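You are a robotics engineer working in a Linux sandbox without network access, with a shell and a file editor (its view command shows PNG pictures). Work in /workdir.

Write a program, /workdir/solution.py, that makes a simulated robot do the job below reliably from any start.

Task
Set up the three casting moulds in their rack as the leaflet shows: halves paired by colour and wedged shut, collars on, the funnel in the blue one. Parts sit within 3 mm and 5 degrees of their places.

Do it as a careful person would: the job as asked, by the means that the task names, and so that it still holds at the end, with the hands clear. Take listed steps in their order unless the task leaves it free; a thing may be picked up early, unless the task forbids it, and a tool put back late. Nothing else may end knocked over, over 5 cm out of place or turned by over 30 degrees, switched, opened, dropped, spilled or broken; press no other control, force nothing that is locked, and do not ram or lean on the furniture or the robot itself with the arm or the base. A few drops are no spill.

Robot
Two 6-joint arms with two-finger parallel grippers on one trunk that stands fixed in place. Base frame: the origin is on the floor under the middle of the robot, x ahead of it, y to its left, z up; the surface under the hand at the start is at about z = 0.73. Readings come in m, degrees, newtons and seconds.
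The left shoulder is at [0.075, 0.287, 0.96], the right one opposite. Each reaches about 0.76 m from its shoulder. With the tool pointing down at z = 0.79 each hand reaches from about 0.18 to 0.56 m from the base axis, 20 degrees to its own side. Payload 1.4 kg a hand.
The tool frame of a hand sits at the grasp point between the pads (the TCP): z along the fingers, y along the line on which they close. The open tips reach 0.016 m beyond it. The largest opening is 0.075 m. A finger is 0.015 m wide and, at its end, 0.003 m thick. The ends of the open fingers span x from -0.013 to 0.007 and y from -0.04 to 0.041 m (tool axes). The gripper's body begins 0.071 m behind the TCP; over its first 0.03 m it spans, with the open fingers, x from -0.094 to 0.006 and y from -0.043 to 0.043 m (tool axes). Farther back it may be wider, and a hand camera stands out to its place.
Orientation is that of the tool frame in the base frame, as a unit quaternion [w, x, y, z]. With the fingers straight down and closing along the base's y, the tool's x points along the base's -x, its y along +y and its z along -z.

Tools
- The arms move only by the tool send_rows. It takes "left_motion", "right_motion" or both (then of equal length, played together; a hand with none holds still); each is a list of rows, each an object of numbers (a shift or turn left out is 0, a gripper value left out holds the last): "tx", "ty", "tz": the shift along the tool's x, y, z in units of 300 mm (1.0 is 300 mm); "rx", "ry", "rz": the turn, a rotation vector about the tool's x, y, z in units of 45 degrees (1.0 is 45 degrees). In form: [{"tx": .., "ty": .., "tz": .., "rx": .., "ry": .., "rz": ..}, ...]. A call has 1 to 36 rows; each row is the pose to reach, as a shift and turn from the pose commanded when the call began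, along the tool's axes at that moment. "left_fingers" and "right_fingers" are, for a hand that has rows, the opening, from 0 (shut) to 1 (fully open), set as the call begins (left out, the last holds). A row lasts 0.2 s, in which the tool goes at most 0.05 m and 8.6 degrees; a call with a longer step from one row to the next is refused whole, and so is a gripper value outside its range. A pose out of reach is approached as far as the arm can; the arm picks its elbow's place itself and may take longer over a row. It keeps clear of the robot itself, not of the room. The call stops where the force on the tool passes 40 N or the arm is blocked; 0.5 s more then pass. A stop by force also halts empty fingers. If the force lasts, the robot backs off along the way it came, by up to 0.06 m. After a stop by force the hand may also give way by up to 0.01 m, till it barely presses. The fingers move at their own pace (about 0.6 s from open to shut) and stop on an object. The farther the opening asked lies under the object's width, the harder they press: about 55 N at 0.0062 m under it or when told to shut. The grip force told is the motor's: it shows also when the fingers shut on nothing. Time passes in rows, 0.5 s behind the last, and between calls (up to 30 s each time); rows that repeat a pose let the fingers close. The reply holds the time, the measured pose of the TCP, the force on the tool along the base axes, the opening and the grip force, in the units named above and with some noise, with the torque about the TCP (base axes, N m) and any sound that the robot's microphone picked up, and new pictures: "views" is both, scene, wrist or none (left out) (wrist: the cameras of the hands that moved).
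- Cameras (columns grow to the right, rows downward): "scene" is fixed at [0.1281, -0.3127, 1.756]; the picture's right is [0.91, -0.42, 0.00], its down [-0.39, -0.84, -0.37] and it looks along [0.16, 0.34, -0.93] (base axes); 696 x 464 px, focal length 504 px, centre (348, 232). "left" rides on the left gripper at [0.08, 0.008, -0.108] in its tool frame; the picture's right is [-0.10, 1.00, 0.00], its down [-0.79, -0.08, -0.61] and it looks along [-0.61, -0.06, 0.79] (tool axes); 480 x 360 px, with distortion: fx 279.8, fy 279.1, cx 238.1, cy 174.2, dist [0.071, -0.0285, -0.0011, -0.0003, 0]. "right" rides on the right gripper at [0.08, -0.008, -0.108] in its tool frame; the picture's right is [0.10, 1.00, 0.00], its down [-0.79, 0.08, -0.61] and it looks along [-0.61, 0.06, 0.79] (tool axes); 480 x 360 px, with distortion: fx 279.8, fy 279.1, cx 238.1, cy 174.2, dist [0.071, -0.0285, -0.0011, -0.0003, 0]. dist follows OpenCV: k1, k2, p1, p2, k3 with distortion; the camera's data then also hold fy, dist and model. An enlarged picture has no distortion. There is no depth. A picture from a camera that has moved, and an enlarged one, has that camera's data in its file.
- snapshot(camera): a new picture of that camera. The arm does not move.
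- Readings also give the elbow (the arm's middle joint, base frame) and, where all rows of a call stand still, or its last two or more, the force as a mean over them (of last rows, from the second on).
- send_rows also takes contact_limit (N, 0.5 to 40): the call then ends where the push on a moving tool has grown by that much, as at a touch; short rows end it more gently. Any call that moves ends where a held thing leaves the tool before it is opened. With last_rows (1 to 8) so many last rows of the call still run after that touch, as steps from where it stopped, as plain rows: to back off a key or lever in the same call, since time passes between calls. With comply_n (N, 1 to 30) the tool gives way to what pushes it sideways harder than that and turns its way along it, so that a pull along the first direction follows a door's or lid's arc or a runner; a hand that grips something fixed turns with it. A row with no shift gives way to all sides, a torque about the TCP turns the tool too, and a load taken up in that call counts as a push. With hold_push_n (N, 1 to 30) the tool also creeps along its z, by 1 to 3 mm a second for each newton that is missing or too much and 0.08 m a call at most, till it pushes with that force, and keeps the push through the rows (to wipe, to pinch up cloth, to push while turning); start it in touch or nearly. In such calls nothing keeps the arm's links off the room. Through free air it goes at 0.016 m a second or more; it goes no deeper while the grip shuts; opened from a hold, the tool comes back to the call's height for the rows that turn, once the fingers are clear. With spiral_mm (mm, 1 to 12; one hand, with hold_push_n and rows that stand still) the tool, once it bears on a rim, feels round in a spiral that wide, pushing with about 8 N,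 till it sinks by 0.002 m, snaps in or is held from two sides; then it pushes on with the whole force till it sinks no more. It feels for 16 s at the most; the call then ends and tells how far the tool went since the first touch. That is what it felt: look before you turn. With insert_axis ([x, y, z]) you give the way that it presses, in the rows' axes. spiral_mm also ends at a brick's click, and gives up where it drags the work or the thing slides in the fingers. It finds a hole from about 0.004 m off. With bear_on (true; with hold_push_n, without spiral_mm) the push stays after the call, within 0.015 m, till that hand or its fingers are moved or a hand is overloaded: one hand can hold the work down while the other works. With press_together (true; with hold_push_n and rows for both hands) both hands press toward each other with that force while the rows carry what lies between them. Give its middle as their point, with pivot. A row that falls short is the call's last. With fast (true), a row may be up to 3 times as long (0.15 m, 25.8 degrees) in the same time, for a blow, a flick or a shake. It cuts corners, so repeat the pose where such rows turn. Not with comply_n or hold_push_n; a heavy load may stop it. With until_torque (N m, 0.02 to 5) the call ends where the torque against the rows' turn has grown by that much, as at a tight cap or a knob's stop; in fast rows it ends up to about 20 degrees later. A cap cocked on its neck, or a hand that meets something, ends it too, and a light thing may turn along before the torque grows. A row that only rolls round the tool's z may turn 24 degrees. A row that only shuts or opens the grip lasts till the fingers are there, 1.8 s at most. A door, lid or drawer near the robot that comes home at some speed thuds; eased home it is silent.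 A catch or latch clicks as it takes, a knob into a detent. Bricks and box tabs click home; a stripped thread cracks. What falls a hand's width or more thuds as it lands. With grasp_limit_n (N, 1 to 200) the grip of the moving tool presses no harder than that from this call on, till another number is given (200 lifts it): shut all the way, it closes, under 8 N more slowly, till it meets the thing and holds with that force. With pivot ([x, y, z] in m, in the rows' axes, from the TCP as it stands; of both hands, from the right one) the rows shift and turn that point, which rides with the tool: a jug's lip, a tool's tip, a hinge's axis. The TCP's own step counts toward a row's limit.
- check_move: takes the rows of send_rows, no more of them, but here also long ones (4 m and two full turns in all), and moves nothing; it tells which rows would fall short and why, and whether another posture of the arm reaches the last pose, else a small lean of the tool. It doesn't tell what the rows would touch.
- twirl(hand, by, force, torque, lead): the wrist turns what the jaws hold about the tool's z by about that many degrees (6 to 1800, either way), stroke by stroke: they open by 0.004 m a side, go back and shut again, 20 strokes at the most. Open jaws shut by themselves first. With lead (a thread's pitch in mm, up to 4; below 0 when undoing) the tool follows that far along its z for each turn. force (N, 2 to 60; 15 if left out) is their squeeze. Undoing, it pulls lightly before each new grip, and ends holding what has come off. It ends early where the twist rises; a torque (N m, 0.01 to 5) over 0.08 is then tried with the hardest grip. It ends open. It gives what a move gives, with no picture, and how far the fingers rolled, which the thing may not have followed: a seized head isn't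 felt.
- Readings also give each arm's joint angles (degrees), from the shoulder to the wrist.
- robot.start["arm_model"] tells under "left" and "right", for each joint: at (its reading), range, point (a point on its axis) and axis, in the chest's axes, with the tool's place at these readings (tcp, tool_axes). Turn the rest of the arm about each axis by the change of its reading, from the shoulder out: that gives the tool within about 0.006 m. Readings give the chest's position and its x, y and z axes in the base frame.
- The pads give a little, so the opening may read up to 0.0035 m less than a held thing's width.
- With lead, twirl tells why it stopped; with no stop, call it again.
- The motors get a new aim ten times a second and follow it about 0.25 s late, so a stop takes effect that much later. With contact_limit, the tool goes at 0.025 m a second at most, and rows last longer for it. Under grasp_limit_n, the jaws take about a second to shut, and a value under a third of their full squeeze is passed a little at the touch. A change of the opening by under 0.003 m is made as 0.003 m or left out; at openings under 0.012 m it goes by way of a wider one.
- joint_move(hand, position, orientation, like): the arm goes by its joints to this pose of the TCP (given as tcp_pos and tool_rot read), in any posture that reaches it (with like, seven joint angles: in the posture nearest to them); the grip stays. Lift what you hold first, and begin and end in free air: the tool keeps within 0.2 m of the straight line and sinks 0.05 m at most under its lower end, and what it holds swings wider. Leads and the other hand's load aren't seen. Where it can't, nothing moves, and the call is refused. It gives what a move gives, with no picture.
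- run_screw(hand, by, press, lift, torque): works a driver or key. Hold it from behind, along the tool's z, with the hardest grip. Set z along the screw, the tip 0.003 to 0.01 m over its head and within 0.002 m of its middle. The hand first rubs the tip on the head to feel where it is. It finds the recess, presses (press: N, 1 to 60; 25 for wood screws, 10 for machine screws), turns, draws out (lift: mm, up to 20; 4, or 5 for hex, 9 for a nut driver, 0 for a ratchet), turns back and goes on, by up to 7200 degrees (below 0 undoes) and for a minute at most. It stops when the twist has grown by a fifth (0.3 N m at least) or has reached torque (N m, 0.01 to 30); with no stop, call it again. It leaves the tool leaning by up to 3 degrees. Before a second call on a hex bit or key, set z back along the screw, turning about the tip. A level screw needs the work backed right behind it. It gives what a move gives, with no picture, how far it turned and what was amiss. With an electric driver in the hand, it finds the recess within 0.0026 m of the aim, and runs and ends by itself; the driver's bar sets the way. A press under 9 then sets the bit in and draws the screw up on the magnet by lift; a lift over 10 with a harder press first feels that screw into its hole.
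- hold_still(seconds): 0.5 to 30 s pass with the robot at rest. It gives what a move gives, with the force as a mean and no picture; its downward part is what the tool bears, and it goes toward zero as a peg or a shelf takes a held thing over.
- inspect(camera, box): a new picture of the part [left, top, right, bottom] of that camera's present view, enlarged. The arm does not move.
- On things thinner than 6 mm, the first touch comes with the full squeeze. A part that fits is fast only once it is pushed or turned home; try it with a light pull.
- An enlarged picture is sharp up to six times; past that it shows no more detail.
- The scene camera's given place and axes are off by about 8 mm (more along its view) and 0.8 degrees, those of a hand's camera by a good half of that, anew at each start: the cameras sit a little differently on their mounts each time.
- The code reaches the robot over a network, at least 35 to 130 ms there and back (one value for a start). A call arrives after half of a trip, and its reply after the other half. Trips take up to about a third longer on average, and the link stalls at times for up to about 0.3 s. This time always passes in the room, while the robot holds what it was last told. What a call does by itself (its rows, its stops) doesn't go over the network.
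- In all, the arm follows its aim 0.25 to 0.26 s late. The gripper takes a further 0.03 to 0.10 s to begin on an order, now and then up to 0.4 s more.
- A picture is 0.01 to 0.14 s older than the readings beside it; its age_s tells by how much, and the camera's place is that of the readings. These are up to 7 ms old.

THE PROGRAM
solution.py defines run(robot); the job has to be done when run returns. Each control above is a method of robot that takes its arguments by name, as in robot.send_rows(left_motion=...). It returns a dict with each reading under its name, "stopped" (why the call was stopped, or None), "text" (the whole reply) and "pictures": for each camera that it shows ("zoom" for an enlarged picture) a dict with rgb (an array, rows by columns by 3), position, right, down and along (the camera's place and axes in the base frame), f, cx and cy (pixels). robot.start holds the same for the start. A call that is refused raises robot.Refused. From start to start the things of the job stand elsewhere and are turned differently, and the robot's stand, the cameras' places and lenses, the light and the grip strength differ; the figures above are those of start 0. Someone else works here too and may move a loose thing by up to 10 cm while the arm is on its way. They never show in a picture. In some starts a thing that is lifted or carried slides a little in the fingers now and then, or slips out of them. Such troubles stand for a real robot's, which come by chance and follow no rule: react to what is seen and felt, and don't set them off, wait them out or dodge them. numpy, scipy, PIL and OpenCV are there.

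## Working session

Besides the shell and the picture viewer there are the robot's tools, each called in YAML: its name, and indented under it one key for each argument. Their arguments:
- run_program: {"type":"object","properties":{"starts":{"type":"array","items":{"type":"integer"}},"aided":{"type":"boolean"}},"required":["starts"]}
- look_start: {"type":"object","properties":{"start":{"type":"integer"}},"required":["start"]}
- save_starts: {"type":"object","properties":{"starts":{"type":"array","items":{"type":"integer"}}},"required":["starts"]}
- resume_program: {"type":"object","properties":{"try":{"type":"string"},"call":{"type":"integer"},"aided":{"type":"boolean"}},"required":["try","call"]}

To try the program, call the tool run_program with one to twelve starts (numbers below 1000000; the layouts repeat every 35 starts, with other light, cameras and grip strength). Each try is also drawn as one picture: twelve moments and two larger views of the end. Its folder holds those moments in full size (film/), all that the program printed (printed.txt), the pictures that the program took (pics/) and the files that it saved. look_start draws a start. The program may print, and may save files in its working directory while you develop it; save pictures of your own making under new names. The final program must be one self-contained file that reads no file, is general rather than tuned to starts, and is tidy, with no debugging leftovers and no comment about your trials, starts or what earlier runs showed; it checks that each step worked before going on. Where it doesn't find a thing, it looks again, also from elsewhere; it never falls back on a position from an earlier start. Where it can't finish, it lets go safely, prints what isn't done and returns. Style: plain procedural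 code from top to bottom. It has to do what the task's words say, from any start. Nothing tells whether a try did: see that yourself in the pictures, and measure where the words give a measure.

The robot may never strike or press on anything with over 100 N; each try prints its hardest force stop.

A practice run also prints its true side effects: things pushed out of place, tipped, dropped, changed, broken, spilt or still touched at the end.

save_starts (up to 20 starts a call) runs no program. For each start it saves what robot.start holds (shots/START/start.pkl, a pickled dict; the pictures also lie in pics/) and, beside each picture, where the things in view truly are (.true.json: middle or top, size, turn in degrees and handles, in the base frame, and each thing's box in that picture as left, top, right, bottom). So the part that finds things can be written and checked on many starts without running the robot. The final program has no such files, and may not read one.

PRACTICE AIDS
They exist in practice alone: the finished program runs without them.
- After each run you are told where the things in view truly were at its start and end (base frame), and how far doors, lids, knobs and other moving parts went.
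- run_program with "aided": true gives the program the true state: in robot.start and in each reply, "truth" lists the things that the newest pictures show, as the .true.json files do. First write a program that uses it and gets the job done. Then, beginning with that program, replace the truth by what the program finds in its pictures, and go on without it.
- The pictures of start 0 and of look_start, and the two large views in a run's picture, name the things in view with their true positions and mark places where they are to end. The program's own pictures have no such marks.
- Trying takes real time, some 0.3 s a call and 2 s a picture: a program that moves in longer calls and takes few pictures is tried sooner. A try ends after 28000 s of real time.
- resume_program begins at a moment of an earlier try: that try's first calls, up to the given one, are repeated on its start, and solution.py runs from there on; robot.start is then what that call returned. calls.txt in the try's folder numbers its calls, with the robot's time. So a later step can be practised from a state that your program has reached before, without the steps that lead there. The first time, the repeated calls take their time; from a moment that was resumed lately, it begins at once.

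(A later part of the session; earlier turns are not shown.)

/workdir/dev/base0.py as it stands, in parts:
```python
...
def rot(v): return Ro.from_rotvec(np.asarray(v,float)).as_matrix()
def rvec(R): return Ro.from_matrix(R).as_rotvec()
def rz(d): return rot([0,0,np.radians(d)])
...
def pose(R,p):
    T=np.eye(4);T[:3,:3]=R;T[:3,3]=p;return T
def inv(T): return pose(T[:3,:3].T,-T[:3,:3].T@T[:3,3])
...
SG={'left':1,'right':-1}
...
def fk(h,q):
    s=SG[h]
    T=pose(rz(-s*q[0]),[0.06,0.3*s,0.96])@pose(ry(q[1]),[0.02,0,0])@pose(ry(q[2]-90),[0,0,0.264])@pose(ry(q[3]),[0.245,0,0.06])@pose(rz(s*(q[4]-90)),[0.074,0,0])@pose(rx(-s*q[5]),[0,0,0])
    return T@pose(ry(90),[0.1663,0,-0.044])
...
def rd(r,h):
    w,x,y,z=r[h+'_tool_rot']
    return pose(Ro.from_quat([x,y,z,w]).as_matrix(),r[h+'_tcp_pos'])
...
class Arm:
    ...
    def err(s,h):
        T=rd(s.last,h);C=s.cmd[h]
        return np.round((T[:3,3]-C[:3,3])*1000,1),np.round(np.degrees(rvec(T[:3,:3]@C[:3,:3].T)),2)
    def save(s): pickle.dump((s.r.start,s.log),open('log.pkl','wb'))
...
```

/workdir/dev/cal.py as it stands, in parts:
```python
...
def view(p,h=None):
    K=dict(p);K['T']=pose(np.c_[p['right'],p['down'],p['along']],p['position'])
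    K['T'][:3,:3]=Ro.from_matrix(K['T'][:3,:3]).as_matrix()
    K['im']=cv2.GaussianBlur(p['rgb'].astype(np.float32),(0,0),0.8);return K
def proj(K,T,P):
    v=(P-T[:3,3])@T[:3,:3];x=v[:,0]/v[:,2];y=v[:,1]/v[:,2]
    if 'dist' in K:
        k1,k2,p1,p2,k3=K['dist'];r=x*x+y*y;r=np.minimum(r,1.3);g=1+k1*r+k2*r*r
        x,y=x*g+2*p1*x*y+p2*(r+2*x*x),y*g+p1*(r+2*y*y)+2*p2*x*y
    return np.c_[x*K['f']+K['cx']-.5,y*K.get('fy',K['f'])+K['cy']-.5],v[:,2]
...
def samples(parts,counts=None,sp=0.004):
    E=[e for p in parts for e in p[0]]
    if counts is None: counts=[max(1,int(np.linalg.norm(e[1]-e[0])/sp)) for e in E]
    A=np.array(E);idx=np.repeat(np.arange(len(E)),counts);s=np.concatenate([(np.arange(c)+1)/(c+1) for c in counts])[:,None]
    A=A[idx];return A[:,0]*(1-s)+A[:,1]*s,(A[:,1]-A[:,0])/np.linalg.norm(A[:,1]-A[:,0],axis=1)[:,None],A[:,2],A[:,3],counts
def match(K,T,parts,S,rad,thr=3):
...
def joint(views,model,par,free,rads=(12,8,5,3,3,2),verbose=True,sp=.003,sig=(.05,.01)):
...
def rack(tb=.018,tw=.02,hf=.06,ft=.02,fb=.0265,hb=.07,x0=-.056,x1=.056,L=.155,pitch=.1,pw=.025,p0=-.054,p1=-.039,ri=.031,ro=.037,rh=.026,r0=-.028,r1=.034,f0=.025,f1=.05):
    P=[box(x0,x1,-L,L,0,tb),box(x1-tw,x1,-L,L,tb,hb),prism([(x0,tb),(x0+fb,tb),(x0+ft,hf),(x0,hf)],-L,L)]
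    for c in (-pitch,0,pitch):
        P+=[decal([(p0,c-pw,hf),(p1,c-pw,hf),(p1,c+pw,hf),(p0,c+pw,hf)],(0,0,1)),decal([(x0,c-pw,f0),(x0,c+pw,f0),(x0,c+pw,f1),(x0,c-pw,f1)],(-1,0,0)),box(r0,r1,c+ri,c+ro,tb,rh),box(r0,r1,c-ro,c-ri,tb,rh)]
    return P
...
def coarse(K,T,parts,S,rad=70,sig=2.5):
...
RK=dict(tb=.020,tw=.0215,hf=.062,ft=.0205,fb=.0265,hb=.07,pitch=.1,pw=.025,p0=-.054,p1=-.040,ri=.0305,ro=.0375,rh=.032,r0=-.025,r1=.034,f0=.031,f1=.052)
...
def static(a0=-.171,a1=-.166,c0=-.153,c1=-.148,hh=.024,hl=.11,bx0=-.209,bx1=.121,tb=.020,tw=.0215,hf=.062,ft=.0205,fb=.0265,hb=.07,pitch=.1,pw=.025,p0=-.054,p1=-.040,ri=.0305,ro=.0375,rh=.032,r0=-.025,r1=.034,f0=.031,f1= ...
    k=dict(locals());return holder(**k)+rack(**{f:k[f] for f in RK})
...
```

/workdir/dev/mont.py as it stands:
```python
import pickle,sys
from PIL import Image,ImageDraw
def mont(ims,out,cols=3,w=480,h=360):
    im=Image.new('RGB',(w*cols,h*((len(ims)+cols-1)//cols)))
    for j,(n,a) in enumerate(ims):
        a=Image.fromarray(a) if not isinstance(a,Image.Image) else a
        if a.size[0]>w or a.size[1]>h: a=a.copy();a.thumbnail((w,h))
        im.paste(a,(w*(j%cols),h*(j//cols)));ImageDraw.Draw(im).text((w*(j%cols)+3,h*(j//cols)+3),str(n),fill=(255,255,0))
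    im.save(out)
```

View /workdir/tmp/a.png

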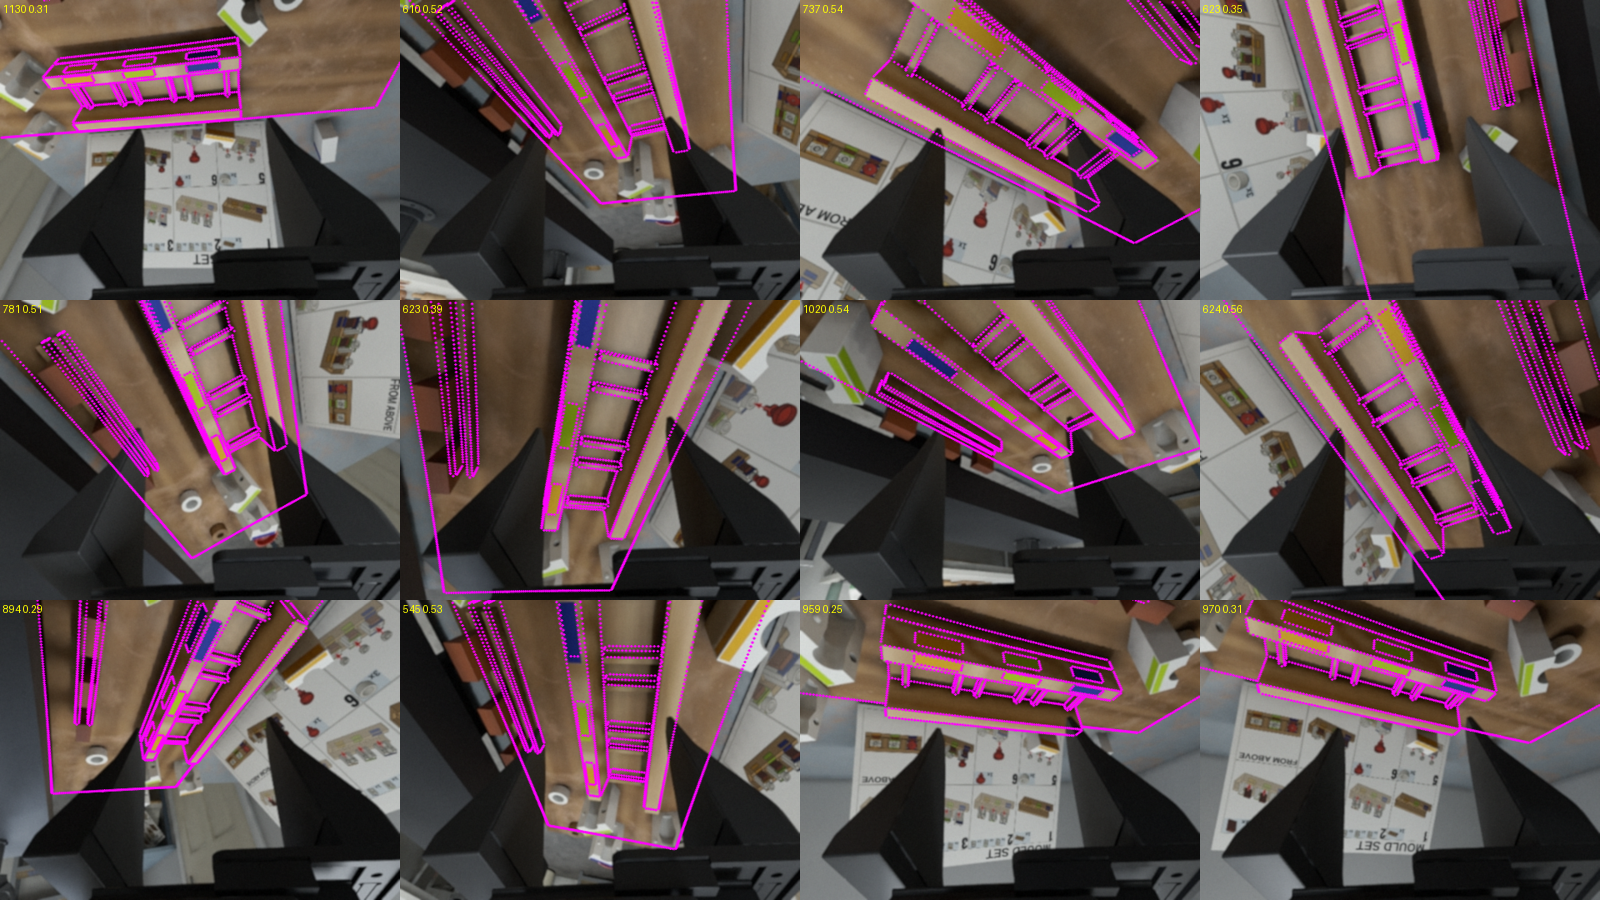

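```bash
cd /workdir; cat > tmp/g8.py <<'E'
exec(open('dev/cal.py').read())
import json
parts=static(a1=-.1655,c0=-.1528,c1=-.1475)[:3]+rack(**RK);S=samples(parts)
def truth(s):
    t={}
    for c in ('scene','left','right'):
        for x in json.load(open(f'shots/{s}/pics/000_{c}.true.json'))['things']: t[(x['name'],tuple(x['centre']))]=x
    return list(t.values())
out=[]
for s in range(35):
    d=pickle.load(open(f'shots/{s}/start.pkl','rb'));t=truth(s)
    r=[x for x in t if x['name']=='casting rack']
    B=pose(rz(r[0]['yaw']+90),[*r[0]['centre'][:2],.742]) if r else pose(np.eye(3),[.469,.28,.742])
    for h in SG:
        K=view(d['pictures'][h]);im=K['im'].copy();K['im'][205:]=0
        best=None
        for yaw in (-3,0,3):
            T0=inv(B)@rd(d,h)@pose(rz(yaw),[0,0,0])@inv(rd(d,h))@K['T']
            try:
                T=coarse(K,T0,parts,S,24,1.5)
                _,(T,)=joint([(K,T)],lambda:parts,{},[],rads=(6,4,4,3,3,2,2,2),verbose=False,sp=.004)
                i,m,nn=match(K,T,parts,S,2);res=((m-proj(K,T,S[0][i])[0])*nn).sum(1)
            except Exception as e: continue
            sc=(abs(res)<.6).sum()
            if best is None or sc>best[0]: best=(sc,T,np.median(abs(res)))
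        if best: out.append((s,h,B,*best))
pickle.dump(out,open('tmp/startfit.pkl','wb'))
print([(o[0],o[1][0],int(o[3]),round(float(o[5]),2)) for o in out])
E
time python3 tmp/g8.py 2>&1 | tail -3
cat > tmp/g9.py <<'E'
exec(open('tmp/g8.py').read().split('out=[]')[0])
out=pickle.load(open('tmp/startfit.pkl','rb'))
col={};
for s,h,B,sc,T,med in out:
    if sc<350 or med>.36: continue
    d=pickle.load(open(f'shots/{s}/start.pkl','rb'));K=view(d['pictures'][h]);C=B@T
    def add(n,P,N=(0,0,1)):
        P=np.array(P,float);uv,z=proj(K,C,P[None,:3]);u,v=np.round(uv[0]).astype(int)
        w=C[:3,3]-P[:3]
        if z[0]>0 and 3<u<476 and 3<v<122 and w@N/np.linalg.norm(w)>.35: col.setdefault(n,[]).append(np.r_[K['im'][v-1:v+2,u-1:u+2].mean((0,1)),s,h=='left'])
    for y,n in ((.1,'blue'),(0,'green'),(-.1,'yellow')): add('p'+n,B@[-.047,y,.062,1]);add('f'+n,B@[-.056,y,.041,1],-B[:3,0]);add('rack',B@[-.047,y+.04,.062,1]);add('rack',B@[.045,y,.07,1]);add('rackside',B@[-.056,y+.04,.041,1],-B[:3,0]);add('rackside',B@[.034,y,.05,1],-B[:3,0])
    for y in (-.3,-.2,-.1,0,.1,.2,.3): add('board',B@[-.1,y,0,1]);add('table',B@[.14,y,-.012,1])
    for t in truth(s):
        if t['tilt']: continue
        O=pose(rz(t['yaw']+90),[*t['centre'][:2],.742])
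        if 'half' in t['name']:
            O=O@pose(rz(180),[.0155,0,0]);n=t['name'].split('-')[0]
            add('s'+n,O@[.005,0,.085,1]);add('f'+n,O@[0,0,.076,1],-O[:3,0]);add('white',O@[.02,.02,.085,1]);add('wside',O@[0,0,.04,1],-O[:3,0]);add('wside',O@[.014,.029,.04,1],O[:3,1]);add('wside',O@[.014,-.029,.04,1],-O[:3,1])
        if 'wedge' in t['name']: add('wedge',O@[0,0,.07,1]);add('wedges',O@[.009,0,.05,1],O[:3,0]);add('wedges',O@[-.006,0,.05,1],-O[:3,0])
        if 'funnel' in t['name']: add('funnel',O@[0.01,0,.055,1])
im=np.full((900,1100,3),255,np.uint8)
cs=dict(board=(150,90,30),rack=(220,180,100),rackside=(220,120,160),table=(0,160,200),white=(0,0,0),wside=(130,130,130),wedge=(140,0,140),wedges=(255,0,255),funnel=(255,0,0))
for n,c in col.items():
    c=np.array(c);a=np.log((c[:,0]+8)/(c[:,1]+8));b=np.log((c[:,2]+8)/(c[:,1]+8))
    print(n,len(c),np.percentile(a,[5,50,95]).round(2),np.percentile(b,[5,50,95]).round(2),np.percentile(c[:,:3].max(1),[5,50,95]).round())
    k=cs.get(n) or dict(blue=(0,0,255),green=(0,200,0),yellow=(255,200,0))[n[1:]]
    for x,y in zip(a,b): cv2.circle(im,(int(400+x*500),int(300-y*280)),3,k,-1 if n[0]!='f' else 1)
for x in np.arange(-.5,1.5,.25): cv2.line(im,(int(400+x*500),0),(int(400+x*500),900),(200,200,200))
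for y in np.arange(-2,1.1,.25): cv2.line(im,(0,int(300-y*280)),(1100,int(300-y*280)),(200,200,200))
Image.fromarray(im).save('tmp/a.png')
E
rm tmp/a.png; python3 tmp/g9.py
```

```text
[(0, 'l', 706, 0.32), (0, 'r', 708, 0.24), (1, 'l', 96, 0.82), (1, 'r', 578, 0.25), (2, 'l', 860, 0.22), (2, 'r', 867, 0.24), (3, 'l', 682, 0.23), (3, 'r', 343, 0.8), (4, 'l', 239, 0.42), (4, 'r', 316, 0.82), (5, 'l', 730, 0.21), (5, 'r', 814, 0.23), (6, 'l', 612, 0.32), (6, 'r', 720, 0.4), (7, 'l', 839, 0.22), (7, 'r', 754, 0.34), (8, 'l', 717, 0.16), (8, 'r', 536, 0.35), (9, 'l', 722, 0.43), (9, 'r', 772, 0.31), (10, 'l', 760, 0.28), (10, 'r', 727, 0.34), (11, 'l', 534, 0.42), (11, 'r', 636, 0.3), (12, 'l', 670, 0.28), (12, 'r', 502, 0.52), (13, 'l', 809, 0.22), (13, 'r', 543, 0.37), (14, 'l', 493, 0.37), (14, 'r', 793, 0.28), (15, 'l', 470, 0.39), (15, 'r', 754, 0.3), (16, 'l', 474, 0.44), (16, 'r', 549, 0.51), (17, 'l', 757, 0.26), (17, 'r', 622, 0.29), (18, 'l', 343, 0.58), (18, 'r', 288, 0.57), (19, 'l', 423, 0.78), (19, 'r', 313, 0.91), (20, 'l', 735, 0.34), (20, 'r', 432, 0.29), (21, 'l', 692, 0.25), (21, 'r', 435, 0.53), (22, 'l', 831, 0.21), (22, 'r', 687, 0.21), (23, 'l', 674, 0.19), (23, 'r', 704, 0.3), (24, 'l', 284, 0.6), (24, 'r', 130, 0.27), (25, 'l', 743, 0.27), (25, 'r', 772, 0.38), (26, 'l', 187, 0.3), (26, 'r', 492, 0.32), (27, 'l', 714, 0.21), (27, 'r', 695, 0.26), (28, 'l', 760, 0.19), (28, 'r', 699, 0.32), (29, 'l', 724, 0.37), (29, 'r', 95, 0.24), (30, 'l', 780, 0.22), (30, 'r', 753, 0.28), (31, 'l', 870, 0.19), (31, 'r', 743, 0.3), (32, 'l', 402, 0.36), (32, 'r', 336, 0.7), (33, 'l', 717, 0.23), (33, 'r', 765, 0.26), (34, 'l', 296, 0.23), (34, 'r', 90, 0.39)]
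pblue 30 [-0.22 -0.16 -0.11] [0.73 0.8  0.87] [103. 124. 151.]
fblue 6 [-0.24  0.05  0.11] [0.75 0.9  1.06] [27. 38. 89.]
rack 94 [0.08 0.14 0.18] [-0.3  -0.23 -0.17] [152. 180. 210.]
rackside 24 [0.23 0.34 0.43] [-0.68 -0.56 -0.31] [ 55.  79. 107.]
pgreen 35 [-0.16 -0.12 -0.08] [-1.68 -1.56 -1.35] [154. 179. 201.]
fgreen 13 [-0.18 -0.11 -0.02] [-1.85 -1.7  -1.06] [ 61.  90. 124.]
pyellow 30 [0.2  0.26 0.29] [-1.36 -1.28 -1.13] [167. 196. 218.]
board 162 [0.06 0.26 0.32] [-0.39 -0.31 -0.07] [ 79. 117. 159.]
sblue 16 [-0.27 -0.15 -0.06] [0.56 0.78 0.87] [ 78. 125. 163.]
white 36 [-0.04  0.02  0.06] [-0.08 -0.04  0.02] [153. 193. 234.]
wside 35 [-0.02  0.09  0.18] [-0.19 -0.09  0.02] [ 87. 124. 175.]
syellow 11 [0.23 0.29 0.33] [-1.34 -1.23 -0.78] [138. 170. 199.]
funnel 7 [0.97 1.07 1.26] [-0.41 -0.32 -0.27] [ 86. 120. 138.]
table 3 [-0.02 -0.01  0.01] [-0.01 -0.    0.01] [134. 150. 159.]
fyellow 16 [0.33 0.42 0.5 ] [-1.65 -1.43 -1.06] [ 86. 108. 144.]
wedge 5 [0.36 0.49 0.57] [-0.38 -0.31 -0.27] [ 79. 102. 113.]
sgreen 14 [-0.17 -0.14 -0.1 ] [-1.71 -1.48 -1.17] [134. 157. 190.]
real	0m17.856s
user	0m17.797s
sys	0m0.231s
```

View /workdir/tmp/a.png

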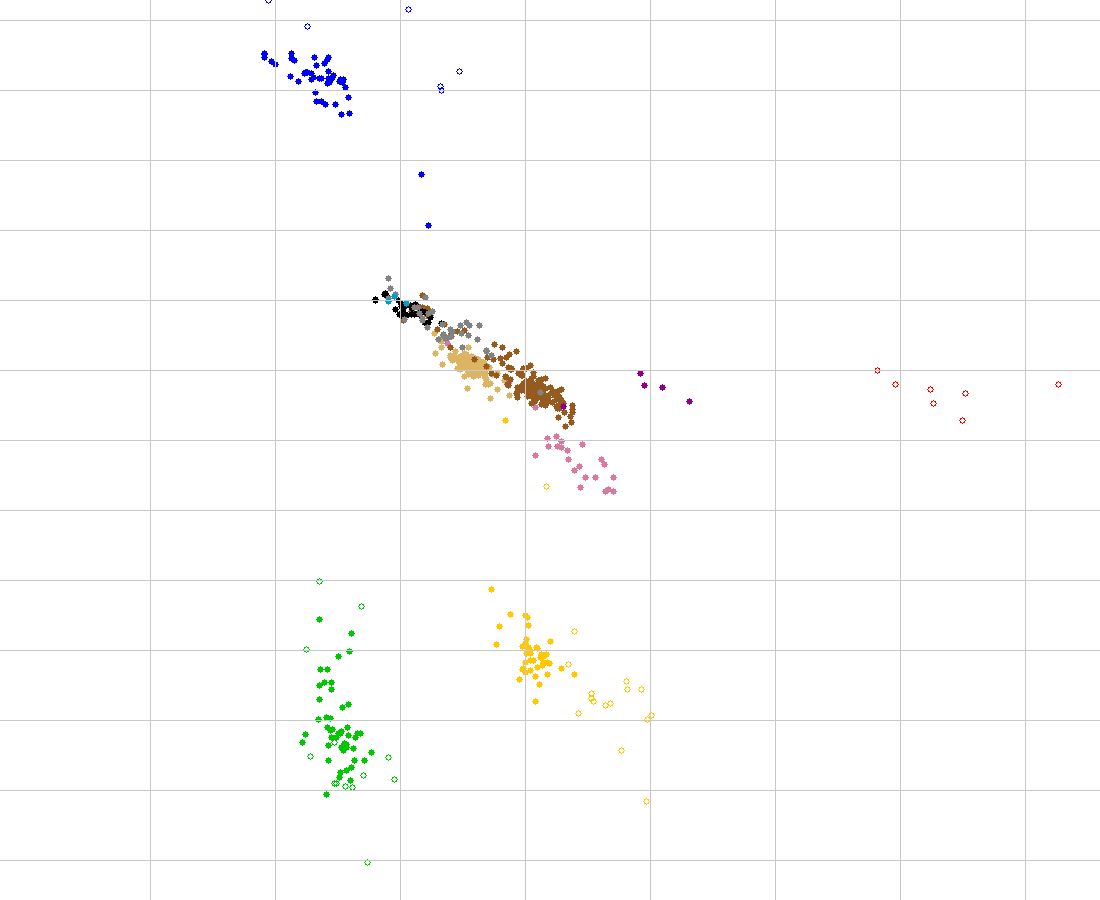

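```bash
cd /workdir; cat > tmp/g10.py <<'E'
exec(open('dev/cal.py').read())
data=pickle.load(open('tmp/err.pkl','rb'))
def M(x): return pose(rot(x[:3]),x[3:6])
for (run,h),D in data.items():
    D=[d for d in D if d['med']<.33 and d['n']>500]
    if len(D)<6: continue
    for mode in ('joint','rotTCP','both'):
        def f(x,pr=True):
            o=[]
            for d in D:
                T=fk(h,d['q']+np.degrees(x[:6])*(mode!='rotTCP'))
                if mode!='joint':
                    T2=fk(h,d['q']+np.degrees(x[12:18]));T=pose(T2[:3,:3]@d['Tr'][:3,:3].T@T[:3,:3],T[:3,3])
                C=T@inv(d['Tr'])@d['Cr']@M(x[6:12]);L=pose(np.eye(3),[0,-.07,.25]);E=inv(C@L)@d['C']@L
                o.append(np.r_[np.degrees(rvec(E[:3,:3]))/.3,E[:3,3]*1000])
            return np.r_[np.ravel(o),x[:6]/.05,x[6:9]/.006,x[9:12]/.003,x[12:]/.05] if pr else np.array(o)
        r=least_squares(f,np.zeros(18),loss='soft_l1');o=f(r.x,False)
        print(run,h,len(D),mode,'rms deg',(np.sqrt((o[:,:3]**2).mean())*.3).round(2),'mm',np.sqrt((o[:,3:]**2).mean()).round(2),'dq',np.degrees(r.x[:6]).round(1),np.degrees(r.x[12:]).round(1),'cam',np.degrees(r.x[6:9]).round(1),(r.x[9:12]*1000).round(1))
E
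python3 tmp/g10.py
```

```text
009_start10 left 8 joint rms deg 0.37 mm 1.27 dq [ 0.6  0.   0.6 -1.2  1.5 -1.7] [0. 0. 0. 0. 0. 0.] cam [ 0.1 -0.1  0. ] [-4.3 -0.3  0.9]
009_start10 left 8 rotTCP rms deg 0.39 mm 1.44 dq [0. 0. 0. 0. 0. 0.] [ 0.6 -0.3 -0.3 -0.3  1.6 -1.8] cam [0.4 0.  0.1] [-3.4 -0.7  4.3]
009_start10 left 8 both rms deg 0.37 mm 1.18 dq [ 0.3 -0.1  0.6 -1.3  0.9  0.1] [ 0.8  0.1  0.1  0.1  0.6 -1.3] cam [ 0.1 -0.   0. ] [-2.8 -0.8  0.9]
009_start10 right 12 joint rms deg 0.31 mm 1.38 dq [ 0.4 -0.  -0.2  0.1  1.4 -0.5] [0. 0. 0. 0. 0. 0.] cam [ 0.2 -0.4 -0.3] [ 0.1  0.6 -0.3]
009_start10 right 12 rotTCP rms deg 0.29 mm 1.4 dq [0. 0. 0. 0. 0. 0.] [-0.1 -0.1 -0.1 -0.1  1.5 -1. ] cam [ 0.3 -0.4 -0.2] [-1.1  1.5 -0. ]
009_start10 right 12 both rms deg 0.29 mm 1.34 dq [ 0.1  0.  -0.2  0.1  0.6 -0.6] [-0.3  0.   0.   0.   0.9 -0.4] cam [ 0.2 -0.3 -0.2] [-0.4  0.8 -0.2]
009_start6 left 7 joint rms deg 0.22 mm 2.09 dq [ 0.1  2.1 -4.1  5.4  2.3 -1.7] [0. 0. 0. 0. 0. 0.] cam [ 0.1 -0.3 -0.2] [ 1.3 -4.2  7.1]
009_start6 left 7 rotTCP rms deg 0.27 mm 4.08 dq [0. 0. 0. 0. 0. 0.] [-0.3  1.2  1.2  1.2  2.7 -2.1] cam [ 0.  -0.4 -0.3] [ 5.5 -0.8  2.8]
009_start6 left 7 both rms deg 0.2 mm 1.9 dq [-0.2  0.2 -1.8  2.8  1.6 -2. ] [0.1 0.8 0.8 0.8 0.6 0. ] cam [ 0.  -0.3 -0.2] [ 1.7 -4.8  7.2]
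009_start6 right 14 joint rms deg 0.43 mm 2.06 dq [ 0.4 -0.1  0.7 -1.7 -0.2 -1. ] [0. 0. 0. 0. 0. 0.] cam [-0.   0.2  0. ] [6.4 1.2 0.5]
009_start6 right 14 rotTCP rms deg 0.49 mm 2.43 dq [0. 0. 0. 0. 0. 0.] [-0.4 -0.5 -0.5 -0.5 -0.8 -1.8] cam [ 0.  -0.1 -0.2] [ 8.3 -0.4  3.5]
009_start6 right 14 both rms deg 0.4 mm 1.92 dq [ 0.3  0.6 -0.1 -0.6 -0.7  0.7] [-0.4 -0.4 -0.4 -0.4  0.6 -2.2] cam [0.2 0.2 0. ] [5.  2.1 0.7]
009_start4 left 9 joint rms deg 0.27 mm 6.35 dq [-0.9 -3.3  4.  -4.1 -2.  -4.1] [0. 0. 0. 0. 0. 0.] cam [0.4 0.2 0.5] [-4.9  7.6 -6. ]
009_start4 left 9 rotTCP rms deg 0.29 mm 6.72 dq [0. 0. 0. 0. 0. 0.] [-0.6 -1.1 -1.1 -1.1 -2.  -3.9] cam [0.4 0.3 0.4] [-2.4  5.1 -6.2]
009_start4 left 9 both rms deg 0.25 mm 6.19 dq [-0.8  0.1 -0.2  1.  -2.   0.6] [ 0.4 -1.5 -1.5 -1.5  0.1 -4.3] cam [0.4 0.2 0.3] [-3.1  6.3 -6.5]
009_start18 left 11 joint rms deg 0.31 mm 2.36 dq [-0.   0.9 -1.1  1.1  0.7  1.9] [0. 0. 0. 0. 0. 0.] cam [0.4 0.3 0.3] [-3.3 -1.4  1.5]
009_start18 left 11 rotTCP rms deg 0.32 mm 2.05 dq [0. 0. 0. 0. 0. 0.] [0.1 0.3 0.3 0.3 1.1 2. ] cam [0.3 0.2 0.2] [-3.6 -3.5  2. ]
009_start18 left 11 both rms deg 0.3 mm 1.6 dq [-0.8  0.1 -0.1  0.2 -1.8  2.3] [1.3 0.2 0.2 0.2 2.7 0.1] cam [0.4 0.3 0.2] [-2.2 -3.3  2.2]
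```

```bash
cd /workdir && ls -la . dev tmp runs | head -120 && cat dev/base0.py
```

```text
.:
total 40
drwxr-xr-x  8 agent agent 4096 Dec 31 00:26 .
drwxr-xr-x 22 root  root  4096 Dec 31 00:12 ..
drwxr-xr-x  2 agent agent 4096 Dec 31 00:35 dev
drwxr-xr-x  2 agent agent 4096 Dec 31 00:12 pics
drwxr-xr-x 17 agent agent 4096 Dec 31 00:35 runs
drwxr-xr-x 37 agent agent 4096 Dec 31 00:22 shots
-rw-r--r--  1 agent agent 6067 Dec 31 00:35 solution.py
drwxr-xr-x  3 agent agent 4096 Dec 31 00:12 start0
drwxr-xr-x  2 agent agent 4096 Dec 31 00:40 tmp

dev:
total 48
drwxr-xr-x 2 agent agent  4096 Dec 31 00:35 .
drwxr-xr-x 8 agent agent  4096 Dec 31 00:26 ..
-rw-r--r-- 1 agent agent  4107 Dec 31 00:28 base0.py
-rw-r--r-- 1 agent agent 10104 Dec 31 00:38 cal.py
-rw-r--r-- 1 agent agent  1077 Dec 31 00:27 e1.py
-rw-r--r-- 1 agent agent  2456 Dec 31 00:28 e2.py
-rw-r--r-- 1 agent agent  1102 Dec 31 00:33 e3.py
-rw-r--r-- 1 agent agent  1960 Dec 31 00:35 e4.py
-rw-r--r-- 1 agent agent   462 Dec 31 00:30 mont.py

runs:
total 68
drwxr-xr-x 17 agent agent 4096 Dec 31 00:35 .
drwxr-xr-x  8 agent agent 4096 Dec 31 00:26 ..
drwxr-xr-x  3 agent agent 4096 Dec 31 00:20 002_start1
drwxr-xr-x  4 agent agent 4096 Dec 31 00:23 004_start8
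drwxr-xr-x  4 agent agent 4096 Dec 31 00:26 005_start0
drwxr-xr-x  4 agent agent 4096 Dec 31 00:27 006_start0
drwxr-xr-x  4 agent agent 4096 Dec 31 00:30 007_start0
drwxr-xr-x  4 agent agent 4096 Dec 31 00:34 008_start10
drwxr-xr-x  4 agent agent 4096 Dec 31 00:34 008_start17
drwxr-xr-x  4 agent agent 4096 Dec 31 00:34 008_start18
drwxr-xr-x  4 agent agent 4096 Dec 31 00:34 008_start25
drwxr-xr-x  4 agent agent 4096 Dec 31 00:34 008_start4
drwxr-xr-x  4 agent agent 4096 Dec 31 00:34 008_start6
drwxr-xr-x  4 agent agent 4096 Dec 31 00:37 009_start10
drwxr-xr-x  4 agent agent 4096 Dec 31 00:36 009_start18
drwxr-xr-x  4 agent agent 4096 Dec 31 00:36 009_start4
drwxr-xr-x  4 agent agent 4096 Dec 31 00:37 009_start6

tmp:
total 26116
drwxr-xr-x 2 agent agent    4096 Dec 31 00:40 .
drwxr-xr-x 8 agent agent    4096 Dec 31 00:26 ..
-rw-r--r-- 1 agent agent   13553 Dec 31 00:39 a.png
-rw-r--r-- 1 agent agent 1802033 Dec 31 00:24 b.png
-rw-r--r-- 1 agent agent   84816 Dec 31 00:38 err.pkl
-rw-r--r-- 1 agent agent    1280 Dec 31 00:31 g1.py
-rw-r--r-- 1 agent agent    1155 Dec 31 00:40 g10.py
-rw-r--r-- 1 agent agent     237 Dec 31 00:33 g2.py
-rw-r--r-- 1 agent agent    1608 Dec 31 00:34 g3.py
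-rw-r--r-- 1 agent agent     899 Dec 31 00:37 g4.py
-rw-r--r-- 1 agent agent    1020 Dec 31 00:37 g5.py
-rw-r--r-- 1 agent agent     659 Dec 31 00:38 g6.py
-rw-r--r-- 1 agent agent    1347 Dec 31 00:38 g7.py
-rw-r--r-- 1 agent agent    1333 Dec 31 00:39 g8.py
-rw-r--r-- 1 agent agent    2446 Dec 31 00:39 g9.py
-rw-r--r-- 1 agent agent     775 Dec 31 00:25 kin0.py
-rw-r--r-- 1 agent agent 1943316 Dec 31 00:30 m0.png
-rw-r--r-- 1 agent agent 2031333 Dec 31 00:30 m1.png
-rw-r--r-- 1 agent agent 2817623 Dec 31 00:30 m2.png
-rw-r--r-- 1 agent agent 1016836 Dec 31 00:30 m3.png
-rw-r--r-- 1 agent agent    2991 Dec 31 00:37 rack.pkl
-rw-r--r-- 1 agent agent 1808735 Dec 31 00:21 scenes0.png
-rw-r--r-- 1 agent agent 1790034 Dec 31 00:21 scenes1.png
-rw-r--r-- 1 agent agent 1999115 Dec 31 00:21 scenes2.png
-rw-r--r-- 1 agent agent 1923353 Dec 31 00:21 scenes3.png
-rw-r--r-- 1 agent agent 1898159 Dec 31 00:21 scenes4.png
-rw-r--r-- 1 agent agent 1878660 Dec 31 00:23 scenesb0.png
-rw-r--r-- 1 agent agent 1797415 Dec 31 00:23 scenesb1.png
-rw-r--r-- 1 agent agent 1900509 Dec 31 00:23 scenesb2.png
-rw-r--r-- 1 agent agent 1928410 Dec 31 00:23 scenesb3.png
-rw-r--r-- 1 agent agent   20279 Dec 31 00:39 startfit.pkl
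-rw-r--r-- 1 agent agent    1014 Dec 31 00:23 tab.py
import numpy as np, pickle, time
from scipy.spatial.transform import Rotation as Ro
np.set_printoptions(precision=4,suppress=True,linewidth=200)
def rot(v): return Ro.from_rotvec(np.asarray(v,float)).as_matrix()
def rvec(R): return Ro.from_matrix(R).as_rotvec()
def rz(d): return rot([0,0,np.radians(d)])
def ry(d): return rot([0,np.radians(d),0])
def rx(d): return rot([np.radians(d),0,0])
def pose(R,p):
    T=np.eye(4);T[:3,:3]=R;T[:3,3]=p;return T
def inv(T): return pose(T[:3,:3].T,-T[:3,:3].T@T[:3,3])
DOWN=np.diag([-1.,1,-1])
SG={'left':1,'right':-1}
LO=np.array([-148,-88,2,-88,2,-118.]);HI=np.array([173,118,175,88,178,118.])
def fk(h,q):
    s=SG[h]
    T=pose(rz(-s*q[0]),[0.06,0.3*s,0.96])@pose(ry(q[1]),[0.02,0,0])@pose(ry(q[2]-90),[0,0,0.264])@pose(ry(q[3]),[0.245,0,0.06])@pose(rz(s*(q[4]-90)),[0.074,0,0])@pose(rx(-s*q[5]),[0,0,0])
    return T@pose(ry(90),[0.1663,0,-0.044])
def ik(h,T):
    s=SG[h];R=T[:3,:3]
    W=T[:3,3]-0.1663*R[:,2]-0.044*R[:,0]-[0.06,0.3*s,0.96]
    a=np.arctan2(W[1],W[0]);Rl=rot([0,0,-a])@R;z=Rl[:,2]
    yaw=np.arcsin(np.clip(z[1],-1,1));pitch=np.arctan2(-z[2],z[0])
    M=(rot([0,pitch,0])@rot([0,0,yaw])).T@Rl@ry(-90)
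    roll=np.arctan2(M[2,1],M[1,1])
    r=np.hypot(W[0],W[1])-0.02-0.074*np.cos(pitch);u=W[2]+0.074*np.sin(pitch)
    L1=0.264;L2=np.hypot(.245,.06);D=np.hypot(r,u)
    c=(D*D-L1*L1-L2*L2)/(2*L1*L2)
    if abs(c)>1: return None
    e=np.arccos(c)
    q2=np.arctan2(r,u)-np.arctan2(L2*np.sin(e),L1+L2*np.cos(e))
    q3=e+np.arctan2(.06,.245)
    q4=pitch-q2-(q3-np.pi/2)
    return np.degrees([-s*a,q2,q3,q4,s*yaw+np.pi/2,-s*roll])
def rd(r,h):
    w,x,y,z=r[h+'_tool_rot']
    return pose(Ro.from_quat([x,y,z,w]).as_matrix(),r[h+'_tcp_pos'])
def jq(r,h): return np.delete(np.array(r[h+'_joint angles']),2)
class Arm:
    def __init__(s,robot):
        s.r=robot;s.cmd={h:rd(robot.start,h) for h in SG};s.log=[];s.last=robot.start
    def call(s,name,**k):
        r=getattr(s.r,name)(**k)
        s.log.append((name,k,{h:s.cmd[h].copy() for h in SG},r))
        if 'left_tcp_pos' in r: s.last=r
        return r
    def rows(s,h,T,step=0.04,ang=8,n=None):
        D=inv(s.cmd[h])@T;v=rvec(D[:3,:3]);p=D[:3,3]
        if n is None: n=int(max(1,np.ceil(np.linalg.norm(p)/step),np.ceil(np.degrees(np.linalg.norm(v))/ang)))
        return [dict(zip(('tx','ty','tz','rx','ry','rz'),map(float,np.r_[p*k/n/0.3,np.degrees(v)*k/n/45]))) for k in range(1,n+1)]
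    def go(s,h,T,step=0.04,ang=8,hold=0,fingers=None,**k):
        rows=s.rows(h,T,step,ang);rows+=[rows[-1]]*hold
        k[h+'_motion']=rows
        if fingers is not None:k[h+'_fingers']=fingers
        s.cmd[h]=T.copy()
        return s.call('send_rows',**k)
    def err(s,h):
        T=rd(s.last,h);C=s.cmd[h]
        return np.round((T[:3,3]-C[:3,3])*1000,1),np.round(np.degrees(rvec(T[:3,:3]@C[:3,:3].T)),2)
    def save(s): pickle.dump((s.r.start,s.log),open('log.pkl','wb'))
def ok(h,T,m=3):
    q=ik(h,T)
    return q is not None and (q>LO+m).all() and (q<HI-m).all()
def play(A,h,Ts,hold=0,**k):
    while Ts:
        part,Ts=Ts[:33],Ts[33:]
        rows=[]
        for T in part:
            D=inv(A.cmd[h])@T
            rows.append(dict(zip(('tx','ty','tz','rx','ry','rz'),map(float,np.r_[D[:3,3]/0.3,np.degrees(rvec(D[:3,:3]))/45]))))
        kk={h+'_motion':rows}
        if not Ts: rows+=[rows[-1]]*hold;kk.update(k)
        A.cmd[h]=part[-1].copy()
        r=A.call('send_rows',**kk)
        if r['stopped'] or 'out of reach' in r['text']: print('PROBLEM',r['stopped'],[l for l in r['text'].split('\n') if 'reach' in l])
    return r
def jpath(h,q0,q1):
    n=1
    while True:
        Ts=[fk(h,q0+(q1-q0)*k/n) for k in range(n+1)]
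        if all(np.linalg.norm(a[:3,3]-b[:3,3])<0.045 and np.linalg.norm(rvec(a[:3,:3].T@b[:3,:3]))<np.radians(8.2) for a,b in zip(Ts,Ts[1:])): return Ts[1:]
        n+=1
def jgo(A,h,T,**k): return play(A,h,jpath(h,ik(h,A.cmd[h]),ik(h,T)),**k)
def camT(h):
    s=SG[h];a=np.array([-0.61,-0.06*s,0.79]);a/=np.linalg.norm(a);r=np.array([-0.1*s,1,0]);r-=a*(a@r);r/=np.linalg.norm(r)
    return pose(np.c_[r,np.cross(a,r),a],[0.08,0.008*s,-0.108])
```

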